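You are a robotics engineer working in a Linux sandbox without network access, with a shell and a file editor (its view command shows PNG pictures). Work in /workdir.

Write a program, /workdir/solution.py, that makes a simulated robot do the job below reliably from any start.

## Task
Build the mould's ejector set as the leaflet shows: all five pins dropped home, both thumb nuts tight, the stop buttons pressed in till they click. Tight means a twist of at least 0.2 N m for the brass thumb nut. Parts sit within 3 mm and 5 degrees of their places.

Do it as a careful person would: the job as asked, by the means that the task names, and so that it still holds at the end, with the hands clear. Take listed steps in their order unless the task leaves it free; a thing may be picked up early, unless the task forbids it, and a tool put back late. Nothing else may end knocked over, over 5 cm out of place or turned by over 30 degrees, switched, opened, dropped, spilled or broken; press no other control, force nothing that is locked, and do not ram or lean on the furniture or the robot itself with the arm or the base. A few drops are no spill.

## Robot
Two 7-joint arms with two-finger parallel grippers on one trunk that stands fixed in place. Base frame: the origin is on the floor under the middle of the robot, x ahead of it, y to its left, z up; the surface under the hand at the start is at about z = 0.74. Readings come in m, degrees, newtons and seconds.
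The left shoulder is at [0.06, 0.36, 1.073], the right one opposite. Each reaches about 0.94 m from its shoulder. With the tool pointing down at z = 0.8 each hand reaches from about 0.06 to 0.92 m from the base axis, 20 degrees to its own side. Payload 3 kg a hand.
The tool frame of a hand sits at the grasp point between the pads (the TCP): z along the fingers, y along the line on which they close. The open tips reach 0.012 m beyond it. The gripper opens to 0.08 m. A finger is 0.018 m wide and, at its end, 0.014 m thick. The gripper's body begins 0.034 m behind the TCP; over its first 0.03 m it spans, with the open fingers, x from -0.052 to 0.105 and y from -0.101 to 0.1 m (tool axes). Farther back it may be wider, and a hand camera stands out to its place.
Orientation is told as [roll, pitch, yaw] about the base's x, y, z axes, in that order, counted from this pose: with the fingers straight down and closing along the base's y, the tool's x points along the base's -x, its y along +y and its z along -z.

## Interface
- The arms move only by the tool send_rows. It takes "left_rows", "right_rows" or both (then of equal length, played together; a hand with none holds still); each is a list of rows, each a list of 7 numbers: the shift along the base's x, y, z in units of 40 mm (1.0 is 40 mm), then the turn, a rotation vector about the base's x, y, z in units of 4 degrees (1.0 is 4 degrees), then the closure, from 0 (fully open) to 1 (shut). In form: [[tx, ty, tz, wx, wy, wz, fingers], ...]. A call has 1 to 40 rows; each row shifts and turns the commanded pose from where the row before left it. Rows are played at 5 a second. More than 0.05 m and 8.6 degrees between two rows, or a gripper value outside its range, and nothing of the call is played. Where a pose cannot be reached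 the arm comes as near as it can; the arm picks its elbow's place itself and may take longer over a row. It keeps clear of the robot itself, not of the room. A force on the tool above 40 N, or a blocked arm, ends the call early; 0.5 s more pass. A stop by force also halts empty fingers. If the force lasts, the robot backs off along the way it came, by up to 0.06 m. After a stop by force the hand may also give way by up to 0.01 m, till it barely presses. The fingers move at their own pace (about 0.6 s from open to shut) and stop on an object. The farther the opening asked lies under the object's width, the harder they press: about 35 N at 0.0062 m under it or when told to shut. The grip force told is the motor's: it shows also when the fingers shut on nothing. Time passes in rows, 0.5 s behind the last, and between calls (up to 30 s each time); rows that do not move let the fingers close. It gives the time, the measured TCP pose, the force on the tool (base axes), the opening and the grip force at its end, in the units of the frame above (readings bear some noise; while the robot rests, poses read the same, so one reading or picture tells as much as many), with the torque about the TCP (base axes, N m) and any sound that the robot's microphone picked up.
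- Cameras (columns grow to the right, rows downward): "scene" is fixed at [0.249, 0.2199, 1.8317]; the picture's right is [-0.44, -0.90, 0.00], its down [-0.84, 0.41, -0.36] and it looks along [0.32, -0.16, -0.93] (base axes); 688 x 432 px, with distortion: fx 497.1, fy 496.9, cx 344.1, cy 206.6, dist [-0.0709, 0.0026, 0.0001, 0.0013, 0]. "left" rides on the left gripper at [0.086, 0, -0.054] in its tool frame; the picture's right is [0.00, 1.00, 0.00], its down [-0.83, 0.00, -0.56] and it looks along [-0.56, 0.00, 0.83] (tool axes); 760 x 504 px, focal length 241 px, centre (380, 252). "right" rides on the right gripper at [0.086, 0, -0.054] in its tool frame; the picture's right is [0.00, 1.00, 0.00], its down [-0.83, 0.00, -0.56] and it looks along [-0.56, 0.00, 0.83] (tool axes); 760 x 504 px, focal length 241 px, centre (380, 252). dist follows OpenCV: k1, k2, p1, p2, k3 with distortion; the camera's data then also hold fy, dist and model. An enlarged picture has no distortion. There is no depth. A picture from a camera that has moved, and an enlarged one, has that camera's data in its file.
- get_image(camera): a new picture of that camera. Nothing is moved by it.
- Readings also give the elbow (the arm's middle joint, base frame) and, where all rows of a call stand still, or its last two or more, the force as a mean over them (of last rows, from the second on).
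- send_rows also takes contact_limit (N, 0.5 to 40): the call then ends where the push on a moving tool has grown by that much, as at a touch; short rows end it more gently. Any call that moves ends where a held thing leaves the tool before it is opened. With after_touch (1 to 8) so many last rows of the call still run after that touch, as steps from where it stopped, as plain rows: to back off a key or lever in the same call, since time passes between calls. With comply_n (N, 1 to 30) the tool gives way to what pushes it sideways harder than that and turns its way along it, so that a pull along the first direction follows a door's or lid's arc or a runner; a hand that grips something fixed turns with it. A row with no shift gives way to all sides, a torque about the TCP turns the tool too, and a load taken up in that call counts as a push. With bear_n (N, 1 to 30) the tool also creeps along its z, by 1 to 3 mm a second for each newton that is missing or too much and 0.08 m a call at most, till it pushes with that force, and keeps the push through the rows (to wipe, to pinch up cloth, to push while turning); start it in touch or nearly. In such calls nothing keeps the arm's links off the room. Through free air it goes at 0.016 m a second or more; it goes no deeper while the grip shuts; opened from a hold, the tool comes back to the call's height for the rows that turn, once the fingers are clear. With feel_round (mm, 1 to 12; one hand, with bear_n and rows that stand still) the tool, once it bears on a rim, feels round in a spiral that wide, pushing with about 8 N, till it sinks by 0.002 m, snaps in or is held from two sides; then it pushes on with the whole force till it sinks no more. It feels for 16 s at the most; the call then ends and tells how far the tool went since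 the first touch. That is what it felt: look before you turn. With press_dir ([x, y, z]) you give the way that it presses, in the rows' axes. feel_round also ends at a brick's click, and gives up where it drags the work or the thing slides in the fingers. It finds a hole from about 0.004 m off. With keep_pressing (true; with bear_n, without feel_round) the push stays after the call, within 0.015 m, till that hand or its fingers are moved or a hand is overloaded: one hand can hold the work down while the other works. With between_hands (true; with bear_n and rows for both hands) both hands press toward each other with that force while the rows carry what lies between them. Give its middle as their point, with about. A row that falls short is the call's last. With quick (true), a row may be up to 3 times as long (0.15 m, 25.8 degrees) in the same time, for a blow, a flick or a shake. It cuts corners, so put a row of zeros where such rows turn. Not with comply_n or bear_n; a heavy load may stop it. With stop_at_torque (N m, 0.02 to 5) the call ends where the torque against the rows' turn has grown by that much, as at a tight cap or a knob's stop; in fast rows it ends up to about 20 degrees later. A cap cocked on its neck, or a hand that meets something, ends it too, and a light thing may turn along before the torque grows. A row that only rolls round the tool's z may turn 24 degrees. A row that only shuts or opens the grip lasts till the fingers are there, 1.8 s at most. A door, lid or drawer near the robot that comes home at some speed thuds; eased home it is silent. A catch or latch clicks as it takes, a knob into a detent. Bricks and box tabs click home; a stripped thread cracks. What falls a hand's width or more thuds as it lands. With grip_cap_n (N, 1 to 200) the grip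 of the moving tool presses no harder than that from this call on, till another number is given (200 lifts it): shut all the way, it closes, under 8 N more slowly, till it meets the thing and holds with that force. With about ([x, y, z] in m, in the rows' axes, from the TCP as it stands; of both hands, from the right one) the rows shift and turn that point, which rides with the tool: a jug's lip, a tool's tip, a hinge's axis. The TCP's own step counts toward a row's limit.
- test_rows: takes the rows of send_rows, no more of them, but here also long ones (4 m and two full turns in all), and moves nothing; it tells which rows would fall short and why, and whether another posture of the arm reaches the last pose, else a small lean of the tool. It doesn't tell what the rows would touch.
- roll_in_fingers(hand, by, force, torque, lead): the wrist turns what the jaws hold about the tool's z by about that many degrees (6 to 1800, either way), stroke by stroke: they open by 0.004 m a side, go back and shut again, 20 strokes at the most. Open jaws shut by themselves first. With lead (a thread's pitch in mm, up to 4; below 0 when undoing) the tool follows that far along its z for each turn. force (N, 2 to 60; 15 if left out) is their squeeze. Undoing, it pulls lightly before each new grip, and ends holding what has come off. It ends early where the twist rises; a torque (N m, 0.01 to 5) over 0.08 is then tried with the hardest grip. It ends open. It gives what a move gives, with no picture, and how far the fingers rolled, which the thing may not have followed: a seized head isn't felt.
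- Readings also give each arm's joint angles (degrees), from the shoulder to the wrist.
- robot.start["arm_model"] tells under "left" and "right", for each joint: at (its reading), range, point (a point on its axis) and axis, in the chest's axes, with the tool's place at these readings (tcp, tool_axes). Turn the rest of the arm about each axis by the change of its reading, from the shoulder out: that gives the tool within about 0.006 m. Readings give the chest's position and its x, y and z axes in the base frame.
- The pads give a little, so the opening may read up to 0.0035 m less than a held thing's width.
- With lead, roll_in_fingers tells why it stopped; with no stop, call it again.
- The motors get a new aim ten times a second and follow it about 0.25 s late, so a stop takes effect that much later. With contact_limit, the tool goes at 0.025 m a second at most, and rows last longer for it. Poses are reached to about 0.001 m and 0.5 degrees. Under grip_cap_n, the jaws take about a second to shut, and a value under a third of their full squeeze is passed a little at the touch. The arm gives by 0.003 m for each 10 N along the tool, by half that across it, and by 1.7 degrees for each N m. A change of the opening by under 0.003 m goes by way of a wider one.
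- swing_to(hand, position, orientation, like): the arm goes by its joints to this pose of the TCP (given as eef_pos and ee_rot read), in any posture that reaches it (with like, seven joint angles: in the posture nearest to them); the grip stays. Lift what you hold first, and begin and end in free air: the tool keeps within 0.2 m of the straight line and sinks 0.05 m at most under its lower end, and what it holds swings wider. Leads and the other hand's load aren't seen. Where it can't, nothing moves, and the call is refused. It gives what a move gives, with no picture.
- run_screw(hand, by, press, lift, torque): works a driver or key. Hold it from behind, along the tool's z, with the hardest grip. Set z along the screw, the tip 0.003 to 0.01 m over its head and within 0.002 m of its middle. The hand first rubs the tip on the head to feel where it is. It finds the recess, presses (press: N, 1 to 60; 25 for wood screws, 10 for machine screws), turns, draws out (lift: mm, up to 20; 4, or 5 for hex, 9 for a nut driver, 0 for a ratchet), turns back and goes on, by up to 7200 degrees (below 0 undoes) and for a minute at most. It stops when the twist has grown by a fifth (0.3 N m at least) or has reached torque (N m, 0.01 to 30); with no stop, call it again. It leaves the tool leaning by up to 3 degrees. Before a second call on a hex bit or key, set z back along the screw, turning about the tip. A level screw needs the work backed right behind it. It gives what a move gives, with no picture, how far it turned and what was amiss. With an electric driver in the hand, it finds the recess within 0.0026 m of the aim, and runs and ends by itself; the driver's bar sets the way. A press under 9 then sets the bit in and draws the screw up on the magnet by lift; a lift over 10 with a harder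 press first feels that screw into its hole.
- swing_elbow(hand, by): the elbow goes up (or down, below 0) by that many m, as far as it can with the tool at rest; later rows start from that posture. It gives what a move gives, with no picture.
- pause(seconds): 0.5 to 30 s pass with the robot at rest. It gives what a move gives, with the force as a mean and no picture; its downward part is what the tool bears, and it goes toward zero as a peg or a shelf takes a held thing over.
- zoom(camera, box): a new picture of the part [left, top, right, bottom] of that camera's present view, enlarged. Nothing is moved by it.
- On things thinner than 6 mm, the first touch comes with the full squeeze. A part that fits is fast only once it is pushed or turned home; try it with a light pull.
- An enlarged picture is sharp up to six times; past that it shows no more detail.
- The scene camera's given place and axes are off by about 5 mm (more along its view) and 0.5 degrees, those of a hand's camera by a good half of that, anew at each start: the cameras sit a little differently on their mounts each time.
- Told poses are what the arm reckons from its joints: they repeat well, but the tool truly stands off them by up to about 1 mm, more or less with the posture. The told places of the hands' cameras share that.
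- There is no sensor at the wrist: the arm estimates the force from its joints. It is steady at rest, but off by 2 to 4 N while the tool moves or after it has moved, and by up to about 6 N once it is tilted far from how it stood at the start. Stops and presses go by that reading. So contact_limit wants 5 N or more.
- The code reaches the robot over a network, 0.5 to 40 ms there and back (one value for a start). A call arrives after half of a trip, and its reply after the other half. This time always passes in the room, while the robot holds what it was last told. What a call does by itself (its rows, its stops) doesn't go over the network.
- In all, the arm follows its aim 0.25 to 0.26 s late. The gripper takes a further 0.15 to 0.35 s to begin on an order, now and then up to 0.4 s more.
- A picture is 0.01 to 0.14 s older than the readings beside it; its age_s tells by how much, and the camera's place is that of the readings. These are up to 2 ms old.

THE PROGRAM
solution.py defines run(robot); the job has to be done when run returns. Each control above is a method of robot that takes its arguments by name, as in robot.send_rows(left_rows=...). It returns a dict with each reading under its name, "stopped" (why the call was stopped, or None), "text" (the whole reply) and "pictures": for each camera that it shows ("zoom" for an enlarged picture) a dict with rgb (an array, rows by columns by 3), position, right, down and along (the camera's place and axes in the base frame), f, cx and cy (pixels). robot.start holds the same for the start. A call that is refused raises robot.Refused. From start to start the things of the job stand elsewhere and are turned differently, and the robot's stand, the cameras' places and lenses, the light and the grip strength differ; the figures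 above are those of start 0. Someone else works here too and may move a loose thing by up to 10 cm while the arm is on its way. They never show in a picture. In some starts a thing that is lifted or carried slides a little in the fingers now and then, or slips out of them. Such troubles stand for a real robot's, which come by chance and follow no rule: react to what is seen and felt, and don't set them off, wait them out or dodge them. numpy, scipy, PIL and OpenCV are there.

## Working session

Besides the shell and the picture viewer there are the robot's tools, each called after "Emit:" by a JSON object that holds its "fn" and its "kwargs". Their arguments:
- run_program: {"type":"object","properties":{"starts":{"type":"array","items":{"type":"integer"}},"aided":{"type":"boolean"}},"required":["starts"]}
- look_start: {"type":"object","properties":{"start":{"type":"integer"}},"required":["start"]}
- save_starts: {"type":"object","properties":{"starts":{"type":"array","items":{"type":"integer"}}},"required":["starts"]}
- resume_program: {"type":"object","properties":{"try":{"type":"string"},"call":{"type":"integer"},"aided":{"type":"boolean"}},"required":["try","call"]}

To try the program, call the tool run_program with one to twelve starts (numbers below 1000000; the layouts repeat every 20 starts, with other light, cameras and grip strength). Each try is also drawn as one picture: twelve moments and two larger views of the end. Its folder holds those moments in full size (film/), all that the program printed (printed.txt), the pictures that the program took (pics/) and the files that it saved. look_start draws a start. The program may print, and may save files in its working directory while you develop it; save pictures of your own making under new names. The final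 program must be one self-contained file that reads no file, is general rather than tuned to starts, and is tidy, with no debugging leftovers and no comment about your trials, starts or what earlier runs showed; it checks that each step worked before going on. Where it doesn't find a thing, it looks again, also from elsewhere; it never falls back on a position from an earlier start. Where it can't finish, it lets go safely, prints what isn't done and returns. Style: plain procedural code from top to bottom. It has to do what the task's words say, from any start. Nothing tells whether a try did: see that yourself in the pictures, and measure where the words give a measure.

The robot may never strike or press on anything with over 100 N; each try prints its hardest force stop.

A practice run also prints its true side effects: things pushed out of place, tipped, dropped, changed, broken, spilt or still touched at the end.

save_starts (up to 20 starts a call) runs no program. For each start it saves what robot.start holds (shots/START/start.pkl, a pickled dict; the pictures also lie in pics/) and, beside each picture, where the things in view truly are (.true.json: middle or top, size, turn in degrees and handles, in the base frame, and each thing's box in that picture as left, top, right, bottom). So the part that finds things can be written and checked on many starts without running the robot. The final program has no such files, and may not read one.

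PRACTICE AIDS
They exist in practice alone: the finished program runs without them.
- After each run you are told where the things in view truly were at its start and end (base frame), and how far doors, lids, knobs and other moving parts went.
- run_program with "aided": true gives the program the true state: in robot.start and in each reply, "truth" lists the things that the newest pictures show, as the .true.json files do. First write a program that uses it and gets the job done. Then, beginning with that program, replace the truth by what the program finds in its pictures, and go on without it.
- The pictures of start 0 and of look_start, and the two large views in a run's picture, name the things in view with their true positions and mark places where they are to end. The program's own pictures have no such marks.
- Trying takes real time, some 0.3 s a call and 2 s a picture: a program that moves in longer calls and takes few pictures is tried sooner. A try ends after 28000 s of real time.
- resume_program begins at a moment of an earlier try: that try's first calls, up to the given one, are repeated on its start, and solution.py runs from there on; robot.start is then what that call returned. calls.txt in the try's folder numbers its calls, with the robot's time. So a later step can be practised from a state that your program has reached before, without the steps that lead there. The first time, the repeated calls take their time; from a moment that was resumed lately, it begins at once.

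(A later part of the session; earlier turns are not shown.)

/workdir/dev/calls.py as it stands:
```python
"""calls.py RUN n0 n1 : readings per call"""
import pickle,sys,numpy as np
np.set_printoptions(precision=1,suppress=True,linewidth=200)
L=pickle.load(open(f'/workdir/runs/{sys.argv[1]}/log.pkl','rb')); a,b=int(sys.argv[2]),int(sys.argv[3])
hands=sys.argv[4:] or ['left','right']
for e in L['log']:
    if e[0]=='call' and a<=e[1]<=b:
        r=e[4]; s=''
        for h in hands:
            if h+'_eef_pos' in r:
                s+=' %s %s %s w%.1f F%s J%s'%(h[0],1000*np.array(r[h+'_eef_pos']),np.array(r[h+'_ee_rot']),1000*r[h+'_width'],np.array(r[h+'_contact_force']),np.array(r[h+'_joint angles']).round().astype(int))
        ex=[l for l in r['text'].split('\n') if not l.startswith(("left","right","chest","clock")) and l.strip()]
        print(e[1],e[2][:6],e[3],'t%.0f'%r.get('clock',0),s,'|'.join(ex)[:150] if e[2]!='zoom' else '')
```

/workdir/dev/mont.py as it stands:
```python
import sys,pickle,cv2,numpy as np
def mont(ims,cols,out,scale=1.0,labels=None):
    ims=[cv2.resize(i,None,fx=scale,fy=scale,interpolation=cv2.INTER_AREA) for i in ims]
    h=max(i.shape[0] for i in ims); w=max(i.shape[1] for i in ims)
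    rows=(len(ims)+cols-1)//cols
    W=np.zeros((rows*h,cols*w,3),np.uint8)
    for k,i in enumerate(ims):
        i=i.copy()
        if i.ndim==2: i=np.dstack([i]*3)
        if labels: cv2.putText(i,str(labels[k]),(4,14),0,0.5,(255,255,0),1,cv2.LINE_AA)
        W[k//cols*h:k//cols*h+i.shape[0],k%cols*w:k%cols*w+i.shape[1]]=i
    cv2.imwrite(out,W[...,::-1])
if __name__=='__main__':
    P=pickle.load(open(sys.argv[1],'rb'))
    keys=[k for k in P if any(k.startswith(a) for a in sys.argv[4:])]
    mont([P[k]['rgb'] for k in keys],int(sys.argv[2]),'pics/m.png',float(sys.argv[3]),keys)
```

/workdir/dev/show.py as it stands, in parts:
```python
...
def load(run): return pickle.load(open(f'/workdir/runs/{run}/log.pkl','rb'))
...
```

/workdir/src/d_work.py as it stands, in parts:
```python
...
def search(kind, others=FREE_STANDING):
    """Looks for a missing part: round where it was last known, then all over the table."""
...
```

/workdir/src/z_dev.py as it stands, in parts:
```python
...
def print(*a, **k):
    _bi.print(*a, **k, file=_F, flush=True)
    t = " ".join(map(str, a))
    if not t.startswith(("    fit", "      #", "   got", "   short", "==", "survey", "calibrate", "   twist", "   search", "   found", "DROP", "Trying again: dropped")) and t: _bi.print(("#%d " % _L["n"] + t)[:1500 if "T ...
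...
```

```bash
cd /workdir; cat dev/f.sh; . dev/f.sh; f 039_start63 395 430; cat dev/t35.py
```

```text
f() { awk -v a=$2 -v b=$3 '{ if (match($0,/#[0-9]+/)) n=substr($0,RSTART+1,RLENGTH-1)+0; if (n>=a && n<=b) print }' /workdir/runs/$1/detail.txt | sed -E 's/stops so far: [0-9]+, the hardest at [0-9]+ N( \| )?//; s/np.float64//g; s/array//g; s/; the commanded pose.*//; s/the force on the tool //' | grep -v -E "fit #[0-9]+ (rack|identify|green|examine)|send_rows *$" | cut -c1-200; }
    fit #397 button [ 0.56 -0.1   0.  ] [0. 0. 0.] share 0.78 [642.6  -8.3 858. ] 0.1s
   twist check button [ 0.56 -0.1   0.  ] 0.78 True
== rail (0, 55, 813.0)  #397 t=588
    fit #399 rail [0.61 0.02 0.  ] [ 0.   0.  -0.2] share 0.79 [482.8  67.8 740. ] 0.2s
   got plan #399 rail right rest upright [483.  68. 771.] cost 38 
    fit #402 rail [-0.04  0.27  0.  ] [ 0.    0.   -0.02] share 0.95 [482.7  68.1 740. ] 0.1s
   got #410 right [482.2  67.9 825.3  -6.2   0.    0.2] w 17.9
      #412 send_rows heard: thud | stopped in row 11 (right hand): the held thing left the tool
Trying again: the rail slipped out of the fingers
   search #412 rail [525.  43. 894.]
    fit #414 rail [ 0.53 -0.31  0.  ] [0.   0.   0.09] share 0.60 [482.8  67.3 740. ] 0.1s
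    fit #414 rail [ 0.71 -0.74  0.  ] [0.   0.   2.01] share 0.31 [498.5  65.6 740. ] 0.1s
    fit #414 rail [-0.  0.  0.] [0. 0. 0.] share 0.00 [ 597.4 -100.4  740. ] 0.0s
    fit #414 rail [ 0.83 -0.14  0.  ] [ 0.    0.   -1.45] share 0.37 [460.2  69.8 740. ] 0.1s
    fit #414 rail [-0.  0.  0.] [0. 0. 0.] share 0.00 [608.2 -54.8 740. ] 0.0s
    fit #414 rail [-1.42  1.01  0.  ] [ 0.    0.   -1.98] share 0.32 [466.4  69.8 740. ] 0.1s
    fit #414 rail [0. 0. 0.] [0. 0. 0.] share 0.00 [574.4 -38.1 749. ] 0.0s
    fit #414 rail [0.12 0.57 0.  ] [ 0.    0.   -0.93] share 0.49 [ 556.3 -116.6  749. ] 0.1s
    fit #414 rail [ 0. -0.  0.] [-0.  0. -0.] share 0.00 [567. -74. 749.] 0.0s
    fit #414 rail [ 0. -0.  0.] [-0.  0. -0.] share 0.00 [564.6 -81.2 749. ] 0.0s
    fit #414 rail [-0.  0.  0.] [0. 0. 0.] share 0.00 [570.8 -56.1 749. ] 0.0s
    fit #414 rail [-1.8 -2.9  0. ] [0.   0.   0.81] share 0.90 [561.8 -39.8 749. ] 0.1s
    fit #414 rail [ 1.14 -1.97 -0.  ] [0.   0.   0.11] share 0.68 [479.7  48.8 815. ] 0.1s
    fit #414 rail [-1.07 -1.47 -0.  ] [ 0.    0.   -0.15] share 0.68 [519.5  44.5 815. ] 0.1s
    fit #414 rail [ 0.04 -2.35  0.  ] [ 0.    0.   -2.04] share 0.64 [495.5  47.1 815. ] 0.1s
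    fit #414 rail [2.09 0.7  0.  ] [ 0.    0.   -1.86] share 0.28 [562.8 -57.8 813. ] 0.1s
    fit #414 rail [-0.99 -0.47  0.  ] [0.   0.   1.04] share 0.81 [534.3 -68.7 822. ] 0.1s
    fit #414 rail [-2.04 -0.27  0.  ] [0.   0.   0.95] share 0.80 [540.4 -42.1 822. ] 0.1s
    fit #414 rail [ 1.73 -0.94  0.  ] [0.   0.   0.36] share 0.34 [523.8 -38.  822. ] 0.1s
   found #414 [('upright', ([483.,  68., 771.])), ('upright', ([837., 396., 771.])), ('lying', ([564., -76., 822.]))]
    fit #416 rail [ 2.23 -6.14  0.  ] [ 0.    0.   -0.04] share 0.81 [536.5 -74.8 822. ] 0.1s
      #420 send_rows heard: pop
    fit #424 core [ 0.56 -0.29  0.  ] [0.   0.   0.74] share 0.78 [617.4 -39.3 740. ] 0.1s
    fit #424 core [-1.47  1.13 -0.  ] [ 0.    0.   -1.36] share 0.27 [605.8 -88.3 740. ] 0.1s
    fit #426 rail [ 9.37 11.55 -0.  ] [ 0.    0.   -0.28] share 0.50 [545.9 -63.3 822. ] 0.1s
    fit #426 refine rail None
    fit #426 rail [-0.  0.  0.] [0. 0. 0.] share 0.00 [563.9 -15.1 740. ] 0.0s
    fit #426 rail [-0. -0.  0.] [ 0.  0. -0.] share 0.00 [562.7 -22.3 740. ] 0.0s
    fit #426 rail [-1.66  0.33  0.  ] [0.   0.   0.66] share 0.63 [682.2 -36.4 740. ] 0.1s
    fit #426 rail [-1.23  0.27  0.  ] [0.   0.   0.61] share 0.77 [674.2 -70.1 740. ] 0.1s
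    fit #426 rail [-1.75  0.27  0.  ] [0.   0.   0.63] share 0.69 [678.5 -52.  740. ] 0.1s
    fit #426 rail [1.86 0.35 0.  ] [ 0.    0.   -1.21] share 0.97 [544.6 -29.3 749. ] 0.1s
    fit #426 rail [ 0.43 -2.41  0.  ] [0.   0.   1.15] share 0.42 [480.2  37.4 749. ] 0.1s
    fit #426 rail [ 0.98 -0.24  0.  ] [0.   0.   0.63] share 0.49 [ 600.1 -120.4  749. ] 0.1s
    fit #426 rail [ 1.27 -0.86  0.  ] [ 0.    0.   -0.18] share 0.29 [488.3  39.  749. ] 0.1s
    fit #426 rail [ 2.3  -1.15  0.  ] [0.   0.   3.93] share 0.47 [460.5  41.1 749. ] 0.1s
    fit #426 rail [ 0.37 -0.43 -0.  ] [ 0.    0.   -1.36] share 0.50 [ 617.  -145.6  815. ] 0.1s
    fit #426 rail [-0.55  1.13  0.  ] [0.   0.   2.45] share 0.50 [ 598.7 -141.3  815. ] 0.1s
    fit #426 rail [1.64 1.4  0.  ] [0.   0.   0.72] share 0.29 [555.8 -84.5 813. ] 0.1s
    fit #426 rail [-0.48 -0.01  0.  ] [0.   0.   0.66] share 0.80 [549.6 -47.8 822. ] 0.1s
    fit #426 rail [1.41 5.21 0.  ] [ 0.    0.   -1.34] share 0.84 [554.8 -25.6 822. ] 0.1s
Trying again: the rail is not where it was
    fit #428 rail [ 2.17  4.22 -0.  ] [0.   0.   0.02] share 0.84 [557.  -21.4 822. ] 0.1s
Stopped: there is no room to take the rail. Not built in: rail, rail.
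calls 429 cpu 49 built 13
"""top views of the world at the last snapshot before a call, with the pushes on offer"""
from t3 import *
import copy
ims=[];lab=[]
for a in sys.argv[1:]:
    run,n,kind=a.split(':'); run=run.replace('s','_start'); L=load(run); setworld(L,int(n)); world['pushed']=[]
    world['reading']=[e[4] for e in L['log'] if e[0]=='call' and e[1]<=int(n) and 'left_eef_pos' in e[4]][-1]
    core=world['things']['core'][0]; p=min(loose(kind),key=lambda q:distance(q[:,3],core[:,3]))
    im=np.full((380,380,3),255,np.uint8)
    P=lambda q:(int(190-(q[1]-core[1,3])*.55),int(190-(q[0]-core[0,3])*.55))
    for b in obstacles()[1:]:
        q=apply(frame(b[0],b[1],0,b[2]),[(u*(b[3]+b[5]),v*(b[4]+b[5]),0) for u,v in((1,1),(1,-1),(-1,-1),(-1,1))]); cv2.polylines(im,[np.array([P(x) for x in q])],True,(0,0,0))
    cv2.polylines(im,[cv2.convexHull(np.array([P(x) for x in around(kind,p)]))],True,(255,0,0),2); cv2.line(im,P((400,-900)),P((400,900)),(200,200,200))
    for name,o in [(kind,p)]*(kind not in ROUND)+[(f,loose(f)[0]) for f in FIXTURES]:
        for u in pushes(name,o): cv2.arrowedLine(im,P(middle_of(name,o)),P(middle_of(name,o)+u['far']*u['line']),(0,0,255))
    ims.append(im); lab.append(a)
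    try: u=push_to_make_room(kind,p,seat([s for s in STEPS if s[0]==kind][0][1])); print(a,u['kind'],u['far'],u['line'].round(2))
    except Trouble as t: print(a,t)
mont(ims,4,'/workdir/pics/m.png',1.0,lab)
```

View /workdir/runs/039_start63/film.png

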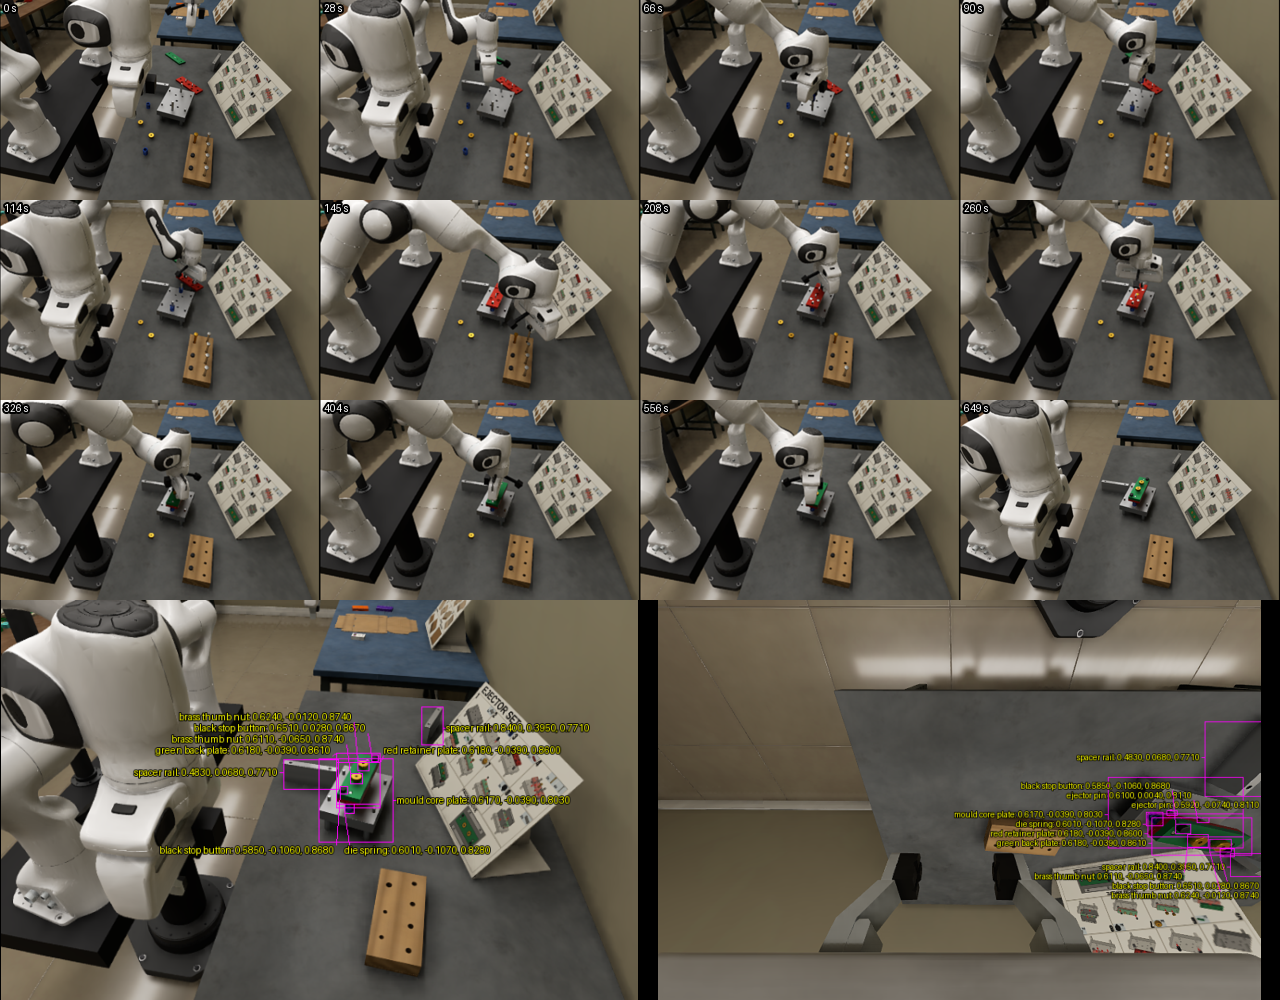

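```bash
cd /workdir; python3 dev/calls.py 039_start63 415 425 right; python3 dev/calls.py 039_start63 415 425 left; python3 dev/show.py 039_start63 2 0.8 414 416 424 426; grep -h "pop" runs/*/detail.txt | wc -l; grep -l "pop" runs/*/detail.txt | tail -20
```

```text
415 send_r {} t617  r [564.8 -75.5 955. ] [ 0.   0.1 15.9] w40.0 F[ 1.5  0.7 -1.7] J[ 30  13  -1 119   0  48  13] 
416 zoom {'camera': 'right', 'box': [99, 0, 658, 371]} t0  
417 test_r {} t0  every row is in reach
418 send_r {} t621  r [ 583.5 -185.6  842.6] [  0.2 -24.3  76.9] w70.1 F[ 2.4 -0.3 -0.4] J[ -5  22  22 132  40  21 -99] 
419 send_r {'contact_limit': 8} t624  r [ 583.  -185.3  810.2] [  0.1 -23.8  76.9] w70.1 F[ 3.1 -0.9 -1.1] J[  -3   27   21  130   43   17 -102] 
420 send_r {} t627  r [ 595.6 -144.8  810.1] [ -0.1 -23.8  76.7] w70.1 F[  0.5 -17.6  -2.3] J[  2  30  20 126  40  16 -96] heard: pop
421 send_r {} t628  r [ 594.7 -144.8  810.9] [ -0.1 -24.2  76.7] w70.1 F[ 2.7 -6.8 -0.9] J[  1  30  20 126  41  16 -97] 
422 send_r {} t631  r [ 593.7 -142.2  910.2] [ -0.2 -24.1  77.1] w70.1 F[ 2.6 -1.2 -1.6] J[  2  15  18 129  35  28 -88] 
423 send_r {} t633  r [ 618.2  -39.4 1033.3] [-0.1  0.2 77. ] w70.1 F[ 2.4 -0.5 -2. ] J[ 21  19  10  99  -4  62 -45] 
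424 zoom {'camera': 'right', 'box': [91, 0, 670, 384]} t0  
425 send_r {} t638  r [566.1 -81.4 954.5] [-0.1  0.  76.9] w40.0 F[ 0.8  0.3 -1.2] J[ 19  13  10 120  -3  47 -46] 
415 send_r {} t617  l [ 429.7  519.5 1079.7] [ 0.1  0.1 -0.2] w65.9 F[-0.1  0.5 -1.2] J[ 10 -30 -30 143 -16  64 -10] 
416 zoom {'camera': 'right', 'box': [99, 0, 658, 371]} t0  
417 test_r {} t0  every row is in reach
418 send_r {} t621  l [ 429.5  519.6 1079.7] [ 0.1  0.1 -0.1] w65.9 F[ 1.   0.1 -0.6] J[ 10 -30 -30 143 -16  64 -10] 
419 send_r {'contact_limit': 8} t624  l [ 429.6  519.5 1079.7] [ 0.1  0.1 -0.2] w65.9 F[ 0.4  0.1 -0.7] J[ 10 -30 -30 143 -16  64 -10] 
420 send_r {} t627  l [ 429.5  519.2 1079.9] [ 0.1  0.1 -0.2] w65.9 F[-0.8  0.8 -0.8] J[ 10 -30 -30 143 -16  64 -10] heard: pop
421 send_r {} t628  l [ 429.7  519.4 1079.7] [ 0.1  0.1 -0.2] w65.9 F[-0.5  0.8 -1.2] J[ 10 -30 -30 143 -16  64 -10] 
422 send_r {} t631  l [ 429.6  519.5 1079.7] [ 0.1  0.1 -0.2] w65.9 F[-1.  -0.7 -1. ] J[ 10 -30 -30 143 -16  64 -10] 
423 send_r {} t633  l [ 429.5  519.8 1079.6] [ 0.1  0.1 -0.1] w65.9 F[-0.3 -0.5 -1.8] J[ 10 -30 -30 143 -16  64 -10] 
424 zoom {'camera': 'right', 'box': [91, 0, 670, 384]} t0  
425 send_r {} t638  l [ 429.7  519.2 1079.6] [ 0.1  0.1 -0.2] w65.9 F[-0.4 -0.3 -1.2] J[ 10 -30 -30 143 -16  64 -10] 
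3
runs/033_start5/detail.txt
runs/033_start6/detail.txt
runs/039_start63/detail.txt
```

View /workdir/pics/m.png

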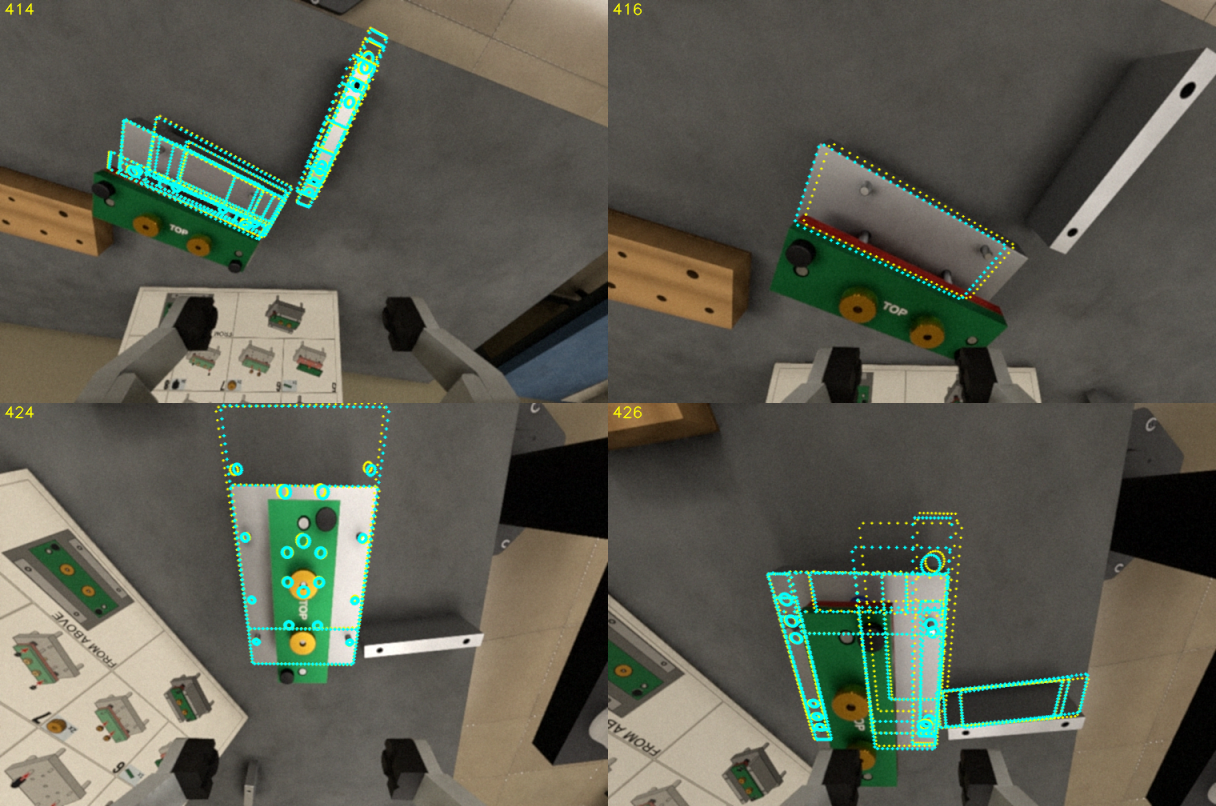

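```bash
cd /workdir; cat dev/slips.py; grep -h "slipped" runs/0{2,3}*/detail.txt | sort | uniq -c; for r in 039_start50 039_start51 039_start53 039_start63; do echo $r; grep -B3 "slipped" runs/$r/detail.txt | grep -E "got #|left the tool|slipped" | cut -c1-150; done
```

```text
import pickle,glob,numpy as np,re
np.set_printoptions(precision=0,suppress=True,linewidth=200)
for f in sorted(glob.glob('/workdir/runs/0[2-9]*/log.pkl')):
    run=f.split('/')[-2]; L=pickle.load(open(f,'rb')); calls=[e for e in L['log'] if e[0]=='call' and 'left_eef_pos' in e[4]]
    try: det=open(f.replace('log.pkl','detail.txt')).read()
    except: det=open(f.replace('log.pkl','printed.txt')).read()
    for i,e in enumerate(calls):
        t=e[4]['text']
        if 'left the tool' in t:
            r=e[4]; p=calls[i-1][4]
            h='left' if abs(r['left_width']-p['left_width'])>abs(r['right_width']-p['right_width']) else 'right'
            j=i-1
            while j>0 and abs(calls[j-1][4][h+'_width']-p[h+'_width'])<0.003: j-=1
            g=calls[j][4]
            kinds=[(int(m.group(2)),m.group(1)) for m in re.finditer(r'== (\w+) .*?#(\d+)',det) if int(m.group(2))<=e[1]]
            print(run,e[1],kinds[-1][1] if kinds else '',h,'w %.0f'%(1000*p[h+'_width']),'moved',1000*(np.array(r[h+'_eef_pos'])-g[h+'_eef_pos']),'calls',i-j,'dt %.1f'%(r['clock']-g['clock']),'thud' in t)
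      1    SLIP #201 the spring slipped out of the fingers [ 529. -459.  793.    0.    0.    0.] [ 607. -226.  905.    2.    0.    0.]
      1    SLIP #37 the spring slipped out of the fingers [ 620. -343.  793.   10.   -0.    0.] [ 563. -142.  907.   11.   -0.   -0.]
      1    SLIP #38 the spring slipped out of the fingers [ 404. -286.  768.    0.   -0.   -0.] [ 404. -286.  793.    0.   -0.   -0.]
      1    SLIP #591 the rail slipped out of the fingers [309. 511. 803.  50.  12.   0.] [309. 512. 827.  50.  12.   0.]
      1    SLIP #615 the rail slipped out of the fingers [654. 471. 826.  15.  -0.   0.] [580.  87. 899. -37.  -0.   0.]
      1    SLIP #636 the rail slipped out of the fingers [607. 232. 801. -18.  -0.  -0.] [608. 233. 826. -18.  -0.  -0.]
      1    SLIP #75 the red slipped out of the fingers [542. 160. 794. -89.   0.  -0.] [491. -31. 942. -99.   0.  -0.]
      1    SLIP #78 the red slipped out of the fingers [690. 191. 794. -87.   0.   0.] [690. 189. 942. -87.   0.  -0.]
      1 Trying again: the button slipped out of the fingers
      1 Trying again: the green slipped out of the fingers
     10 Trying again: the nut slipped out of the fingers
     14 Trying again: the rail slipped out of the fingers
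      5 Trying again: the red slipped out of the fingers
     11 Trying again: the spring slipped out of the fingers
039_start50
   got #451 left [ 460.6  307.8  825.1 -109.5    0.2   -0.2] w 18.0
      #453 send_rows heard: thud | stopped in row 10 (left hand): the held thing left the tool; the commanded pose is now the measured one
Trying again: the rail slipped out of the fingers
039_start51
   got #426 left [470.9 448.  825.1  61.2   0.   -0.2] w 17.8
      #428 send_rows stopped in row 8 (left hand): the held thing left the tool; the commanded pose is now the measured one
Trying again: the rail slipped out of the fingers
   got #444 left [ 516.6  428.6  781.  -119.9  -24.3    0.4] w 61.9
      #446 send_rows stopped in row 12 (left hand): the held thing left the tool; the commanded pose is now the measured one
Trying again: the rail slipped out of the fingers
   got #494 left [555.7 450.4 826.2 -20.1  -0.2   0.3] w 17.8
      #496 send_rows stopped in row 7 (left hand): the held thing left the tool; the commanded pose is now the measured one
Trying again: the rail slipped out of the fingers
   got #508 left [557.  451.4 825.6 -21.9   0.   -0.4] w 17.8
      #510 send_rows stopped in row 11 (left hand): the held thing left the tool; the commanded pose is now the measured one
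Trying again: the rail slipped out of the fingers
039_start53
Trying again: the spring slipped out of the fingers
   got #260 left [ 285.9  -36.4  782.2 -100.     0.1   -0.1] w 24.0
      #262 send_rows heard: thud | stopped in row 13 (left hand): the held thing left the tool; the commanded pose is now the measured one
Trying again: the nut slipped out of the fingers
039_start63
   got #410 right [482.2  67.9 825.3  -6.2   0.    0.2] w 17.9
      #412 send_rows heard: thud | stopped in row 11 (right hand): the held thing left the tool; the commanded pose is now the measured one
Trying again: the rail slipped out of the fingers
```

```bash
cd /workdir; python3 - <<'E'
import pickle,glob,re,numpy as np
np.set_printoptions(precision=1,suppress=True,linewidth=200)
for f in sorted(glob.glob('runs/039*/log.pkl'))+sorted(glob.glob('runs/030*/log.pkl'))+sorted(glob.glob('runs/027*/log.pkl')):
    L=pickle.load(open(f,'rb')); det=open(f.replace('log.pkl','detail.txt')).read()
    C={e[1]:e[4] for e in L['log'] if e[0]=='call'}
    out=[]
    for m in re.finditer(r'got plan #\d+ (\w+) (\w+).*\n(?:.*\n)*?   got #(\d+)',det):
        k,h,n=m.group(1),m.group(2),int(m.group(3))
        if k=='rail': out.append((round(C[n][h+'_grip_force'],1), round(C[n][h+'_contact_force'][2]-C[n-2][h+'_contact_force'][2],1)))
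    print(f.split('/')[1],out,re.findall(r'the (\w+) slipped',det))
E
```

```text
039_start50 [(32.0, -4.9), (32.4, -4.0), (32.1, -5.1), (31.4, -4.6), (32.2, -6.0)] ['rail']
039_start51 [(38.3, -2.9), (37.4, -3.0), (38.5, -5.2), (37.7, -2.8), (37.9, -4.4), (37.5, -4.6), (37.9, -6.2), (38.1, -4.7)] ['rail', 'rail', 'rail', 'rail']
039_start52 [(30.7, -4.9), (30.7, -5.6)] []
039_start53 [(37.9, -4.5), (38.3, -8.5)] ['spring', 'nut']
039_start54 [(41.1, -7.5), (40.8, -5.2)] []
039_start55 [(29.6, -4.4), (30.1, -6.9)] []
039_start56 [(38.3, -5.5), (38.0, -5.0)] []
039_start59 [(36.2, -4.8), (35.3, -4.7)] []
039_start60 [(41.6, -4.7), (41.8, -5.0)] []
039_start61 [(26.1, -5.2), (25.8, -5.7)] []
039_start62 [(41.8, -4.8), (42.1, -4.1)] []
039_start63 [(33.3, -4.1)] ['rail']
030_start35 [(26.4, -4.2), (26.1, -5.0)] []
030_start40 [(29.2, -5.9), (29.1, -5.4)] []
030_start41 [(35.9, -4.9), (35.4, -4.1)] ['spring']
030_start42 [] ['button']
030_start43 [(26.7, -3.6), (27.2, -4.4)] []
030_start44 [] []
030_start45 [(23.8, -3.5), (23.7, -6.5), (24.0, -2.8), (24.3, -5.4), (24.0, -7.1), (24.2, -3.4)] ['rail']
030_start46 [(25.7, -6.5), (25.1, -2.4)] []
030_start47 [(23.7, -4.5), (24.2, -5.4)] []
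030_start48 [(38.1, -4.5), (38.8, -5.0)] []
030_start49 [] []
030_start57 [(32.0, -4.7), (32.0, -6.4)] ['nut']
027_start19 [(41.7, -6.8), (41.6, -5.9)] []
027_start20 [(38.1, -4.4), (37.9, -3.5)] []
027_start21 [(39.5, -3.8), (38.4, -5.6)] []
027_start24 [(31.5, -5.1), (31.8, -5.0)] []
027_start25 [(43.3, -5.1), (43.1, -4.1)] []
027_start28 [(21.8, -5.8), (21.1, -4.6)] []
027_start29 [(33.3, -4.1), (32.9, -7.2)] []
027_start30 [(42.7, -6.2), (43.0, -5.2)] ['rail']
027_start31 [(40.7, -5.7), (41.5, -3.9)] []
027_start32 [(25.0, -5.1), (24.7, -4.4)] []
027_start33 [(38.6, -5.2), (37.9, -4.6)] []
027_start58 [(42.2, -5.7), (41.9, -4.7), (42.0, -5.3)] []
```

```bash
cd /workdir; python3 dev/calls.py 039_start51 423 429 left;  python3 dev/calls.py 039_start51 492 497 left; python3 dev/calls.py 039_start51 506 511 left; python3 dev/calls.py 039_start63 407 413 right; . dev/f.sh; f 039_start51 420 555 | grep -v "fit #"
```

```text
423 send_r {} t667  l [471.6 448.7 820.9] [ 0.2 -0.2 60.7] w39.9 F[-0.6  0.4  1. ] J[-41  12  26 152 -17  19  61] 
424 send_r {'contact_limit': 8} t668  l [471.2 448.6 800.3] [-0.2 -0.1 61.2] w39.9 F[ 0.  -0.7  0.3] J[-39  16  22 151 -22  15  65] 
425 send_r {} t670  l [471.3 448.5 800.3] [-0.2 -0.1 61.1] w17.8 F[ 0.5 -0.5  0.6] J[-39  16  22 151 -22  15  65] 
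426 send_r {} t671  l [470.9 448.  825.1] [-0.2  0.  61.2] w17.8 F[-0.2  0.9 -2.6] J[-42  11  27 152 -15  19  60] 
427 test_r {} t0  every row is in reach
428 send_r {} t673  l [513.9 344.4 888.4] [ 0.3 -0.1 46.6] w0.0 F[-1.   0.   0.3] J[-36   4  37 146  -5  31  52] stopped in row 8 (left hand): the held thing left the tool; the commanded pose is now the measured one
429 send_r {} t678  l [ 490.8  397.8 1019.9] [   0.2   -0.1 -110.1] w80.1 F[-0.6  0.1  0.7] J[ -24  -17   18  144    7   52 -120] 
492 send_r {'contact_limit': 8} t775  l [555.9 450.7 801.7] [  0.4  -0.2 -20.1] w39.9 F[-0.6 -0.5  0.4] J[ 19  25 -26 135  27  24 -49] 
493 send_r {} t777  l [555.8 450.5 801.7] [  0.3  -0.2 -20.1] w17.8 F[-1.4 -1.6  1. ] J[ 19  25 -26 135  27  24 -49] 
494 send_r {} t778  l [555.7 450.4 826.2] [  0.3  -0.2 -20.1] w17.8 F[-0.4 -0.6 -4. ] J[ 21  22 -29 136  23  27 -47] 
495 test_r {} t0  every row is in reach
496 send_r {} t780  l [566.9 386.  882.2] [  0.   -0.2 -15.6] w0.0 F[-0.2 -2.6  2.3] J[ 30  13 -32 136  13  33 -28] stopped in row 7 (left hand): the held thing left the tool; the commanded pose is now the measured one
497 send_r {} t783  l [ 560.6  421.8 1019.5] [   0.2    0.1 -108.3] w80.1 F[-0.9 -0.5  0.2] J[  24   -5  -30  131   -3   52 -113] 
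506 send_r {'contact_limit': 8} t802  l [557.1 451.7 800.4] [ -0.4   0.  -21.9] w39.9 F[-1.3 -0.4  1.1] J[ 15  25 -22 134  24  24 -50] 
507 send_r {} t803  l [557.  451.7 800.3] [ -0.3   0.  -21.9] w17.8 F[-2.1 -0.4  1.6] J[ 15  25 -22 134  24  24 -50] 
508 send_r {} t804  l [557.  451.4 825.6] [ -0.4   0.  -21.9] w17.8 F[-1.  -0.1 -3.5] J[ 17  21 -25 135  20  27 -47] 
509 test_r {} t0  every row is in reach
510 send_r {} t807  l [595.1 240.5 906. ] [-0.1  0.  -5. ] w0.0 F[ 0.4 -1.8  1.4] J[ 38  15 -26 127  11  39   0] stopped in row 11 (left hand): the held thing left the tool; the commanded pose is now the measured one
511 send_r {} t810  l [ 575.4  348.8 1018.9] [  -0.1    0.2 -116.5] w79.8 F[-1.3 -2.1 -1.2] J[  25   -2  -24  129   -1   53 -114] 
407 send_r {} t597  r [482.5  67.6 820. ] [-0.2 -0.2 -6.7] w39.7 F[ 1.7 -2.  -2.1] J[ 46  31   0 116   0  34  52] 
408 send_r {'contact_limit': 8} t599  r [483.4  68.1 800.5] [ 0.2  0.  -6.7] w39.7 F[ 1.7 -0.8 -1.9] J[ 45  33   0 115   0  31  52] 
409 send_r {} t600  r [483.3  68.  800.5] [ 0.2 -0.1 -6.2] w17.9 F[ 2.7 -0.9 -3.3] J[ 45  33   0 115   0  31  51] 
410 send_r {} t601  r [482.2  67.9 825.3] [ 0.2  0.  -6.2] w17.9 F[ 2.7  0.5 -6. ] J[ 45  30   0 116   0  34  52] 
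411 test_r {} t0  every row is in reach
412 send_r {} t604  r [568.5  18.8 962.6] [ 0.3  0.1 24.4] w0.0 F[ 1.9 -1.1 -0.1] J[ 35  21   2 106  -1  52  13] heard: thud|stopped in row 11 (right hand): the held thing left the tool; the commanded pose is now the measured one
413 send_r {} t605  r [ 524.4   42.5 1019.1] [-0.1  0.1 15.8] w80.0 F[ 1.  -1.1 -1.5] J[ 38  14   3 108  -1  58  26] 
   got #426 left [470.9 448.  825.1  61.2   0.   -0.2] w 17.8
      #428 send_rows stopped in row 8 (left hand): the held thing left the tool
Trying again: the rail slipped out of the fingers
   search #428 rail [492. 396. 857.]
   found #430 [('upright', ([703., 191., 771.])), ('lying', ([514., 423., 749.]))]
   got plan #432 rail left rest lying [514. 424. 749.] cost 18 aside
   got #444 left [ 516.6  428.6  781.  -119.9  -24.3    0.4] w 61.9
      #446 send_rows stopped in row 12 (left hand): the held thing left the tool
Trying again: the rail slipped out of the fingers
   search #446 rail [506. 428. 811.]
   found #448 [('upright', ([703., 191., 771.])), ('lying', ([508., 430., 749.]))]
   got plan #450 rail left rest lying [509. 430. 749.] cost 18 aside
   got #457 left [ 512.9  434.6  781.4 -118.1  -24.2   -0.1] w 61.9
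   short 0.6 True [0.2, -0.5, -6.3]
   got plan #470 rail left rest on_end [480. 451. 815.] cost 18 aside
   got #477 left [505.4 441.3 845.3 -19.9  51.8   0.1] w 17.8
   short 0.3 True [1.2, -2.7, -4.8]
   got plan #486 rail left rest upright [555. 450. 771.] cost 35 
   got #494 left [555.7 450.4 826.2 -20.1  -0.2   0.3] w 17.8
      #496 send_rows stopped in row 7 (left hand): the held thing left the tool
Trying again: the rail slipped out of the fingers
   search #496 rail [561. 418. 854.]
   found #498 [('upright', ([703., 191., 771.])), ('upright', ([557., 452., 771.]))]
   got plan #500 rail left rest upright [557. 451. 771.] cost 35 
   got #508 left [557.  451.4 825.6 -21.9   0.   -0.4] w 17.8
      #510 send_rows stopped in row 11 (left hand): the held thing left the tool
Trying again: the rail slipped out of the fingers
   search #510 rail [576. 346. 866.]
   found #512 [('upright', ([559., 385., 771.])), ('upright', ([701., 190., 771.]))]
   got plan #514 rail left rest upright [559. 385. 771.] cost 35 
   got #521 left [558.4 385.  825.8 -15.7   0.1   0.1] w 17.8
   short 0.1 True [-0.9, 1.0, -3.0]
   twist check rail [1.66 0.89 0.  ] 0.83 True
== rail (0, -55, 813.0)  #533 t=844
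   got plan #535 rail left rest upright [702. 190. 771.] cost 50 
   got #542 left [702.4 189.2 827.8 -83.4 -23.9   0. ] w 17.8
   short 0.4 True [-1.0, -1.2, -4.8]
   twist check rail [1.03 0.38 0.  ] 0.87 True
calls 555 cpu 81 built 15
```

```bash
cd /workdir; python3 - <<'E'
import glob,re,collections
c=collections.Counter(); seqs=collections.Counter()
for f in sorted(glob.glob('runs/03[0-9]*/detail.txt')):
    k=None; seq=[]
    for l in open(f):
        if l.startswith('=='): k=l.split()[1]
        m=re.search(r'heard: ([^|\n]*)',l)
        if m:
            c[k,m.group(1).strip()]+=1
            seq+=re.findall('snap|click|pop',m.group(1))
    seqs[tuple(seq)]+=1
for a in sorted(c.items(),key=str): print(a)
print(seqs)
E
grep -B6 -A6 "pop" runs/033_start5/detail.txt runs/033_start6/detail.txt | grep -v "fit #" | cut -c1-220
```

```text
(('button', 'pop'), 2)
(('button', 'snap'), 85)
(('button', 'thud'), 29)
(('green', 'thud'), 3)
(('nut', 'thud'), 41)
(('nut', 'thud, thud'), 1)
(('rail', 'pop'), 1)
(('rail', 'thud'), 3)
(('spring', 'thud'), 2)
((None, 'thud'), 37)
((None, 'thud, thud'), 1)
Counter({('snap', 'snap'): 34, (): 32, ('snap',): 10, ('snap', 'pop', 'snap', 'snap'): 1, ('snap', 'pop', 'snap'): 1, ('snap', 'snap', 'pop'): 1})
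runs/033_start5/detail.txt-   got plan #511 button left rest on_head [557.  38. 876.] cost 50 aside
runs/033_start5/detail.txt:      #519 send_rows heard: pop
runs/033_start5/detail.txt-   got #519 left [558.   33.7 908.7 -90.1  47.8  -0.5] w 14.4
runs/033_start5/detail.txt-   short -0.2 True [1.2, -2.5, 0.9]
runs/033_start5/detail.txt-   search #530 button [ 420. -420.  750.]
--
runs/033_start6/detail.txt-Trying again: the button is not in its place
runs/033_start6/detail.txt-   got plan #516 button right rest on_head [559. -52. 876.] cost 47 aside
runs/033_start6/detail.txt:      #523 send_rows heard: pop
runs/033_start6/detail.txt-   got #523 right [560.9 -55.7 908.1 -59.9  48.    0.3] w 14.6
runs/033_start6/detail.txt-   short -0.1 True [1.2, -1.1, -0.3]
runs/033_start6/detail.txt-   search #531 button [ 420. -420.  750.]
```

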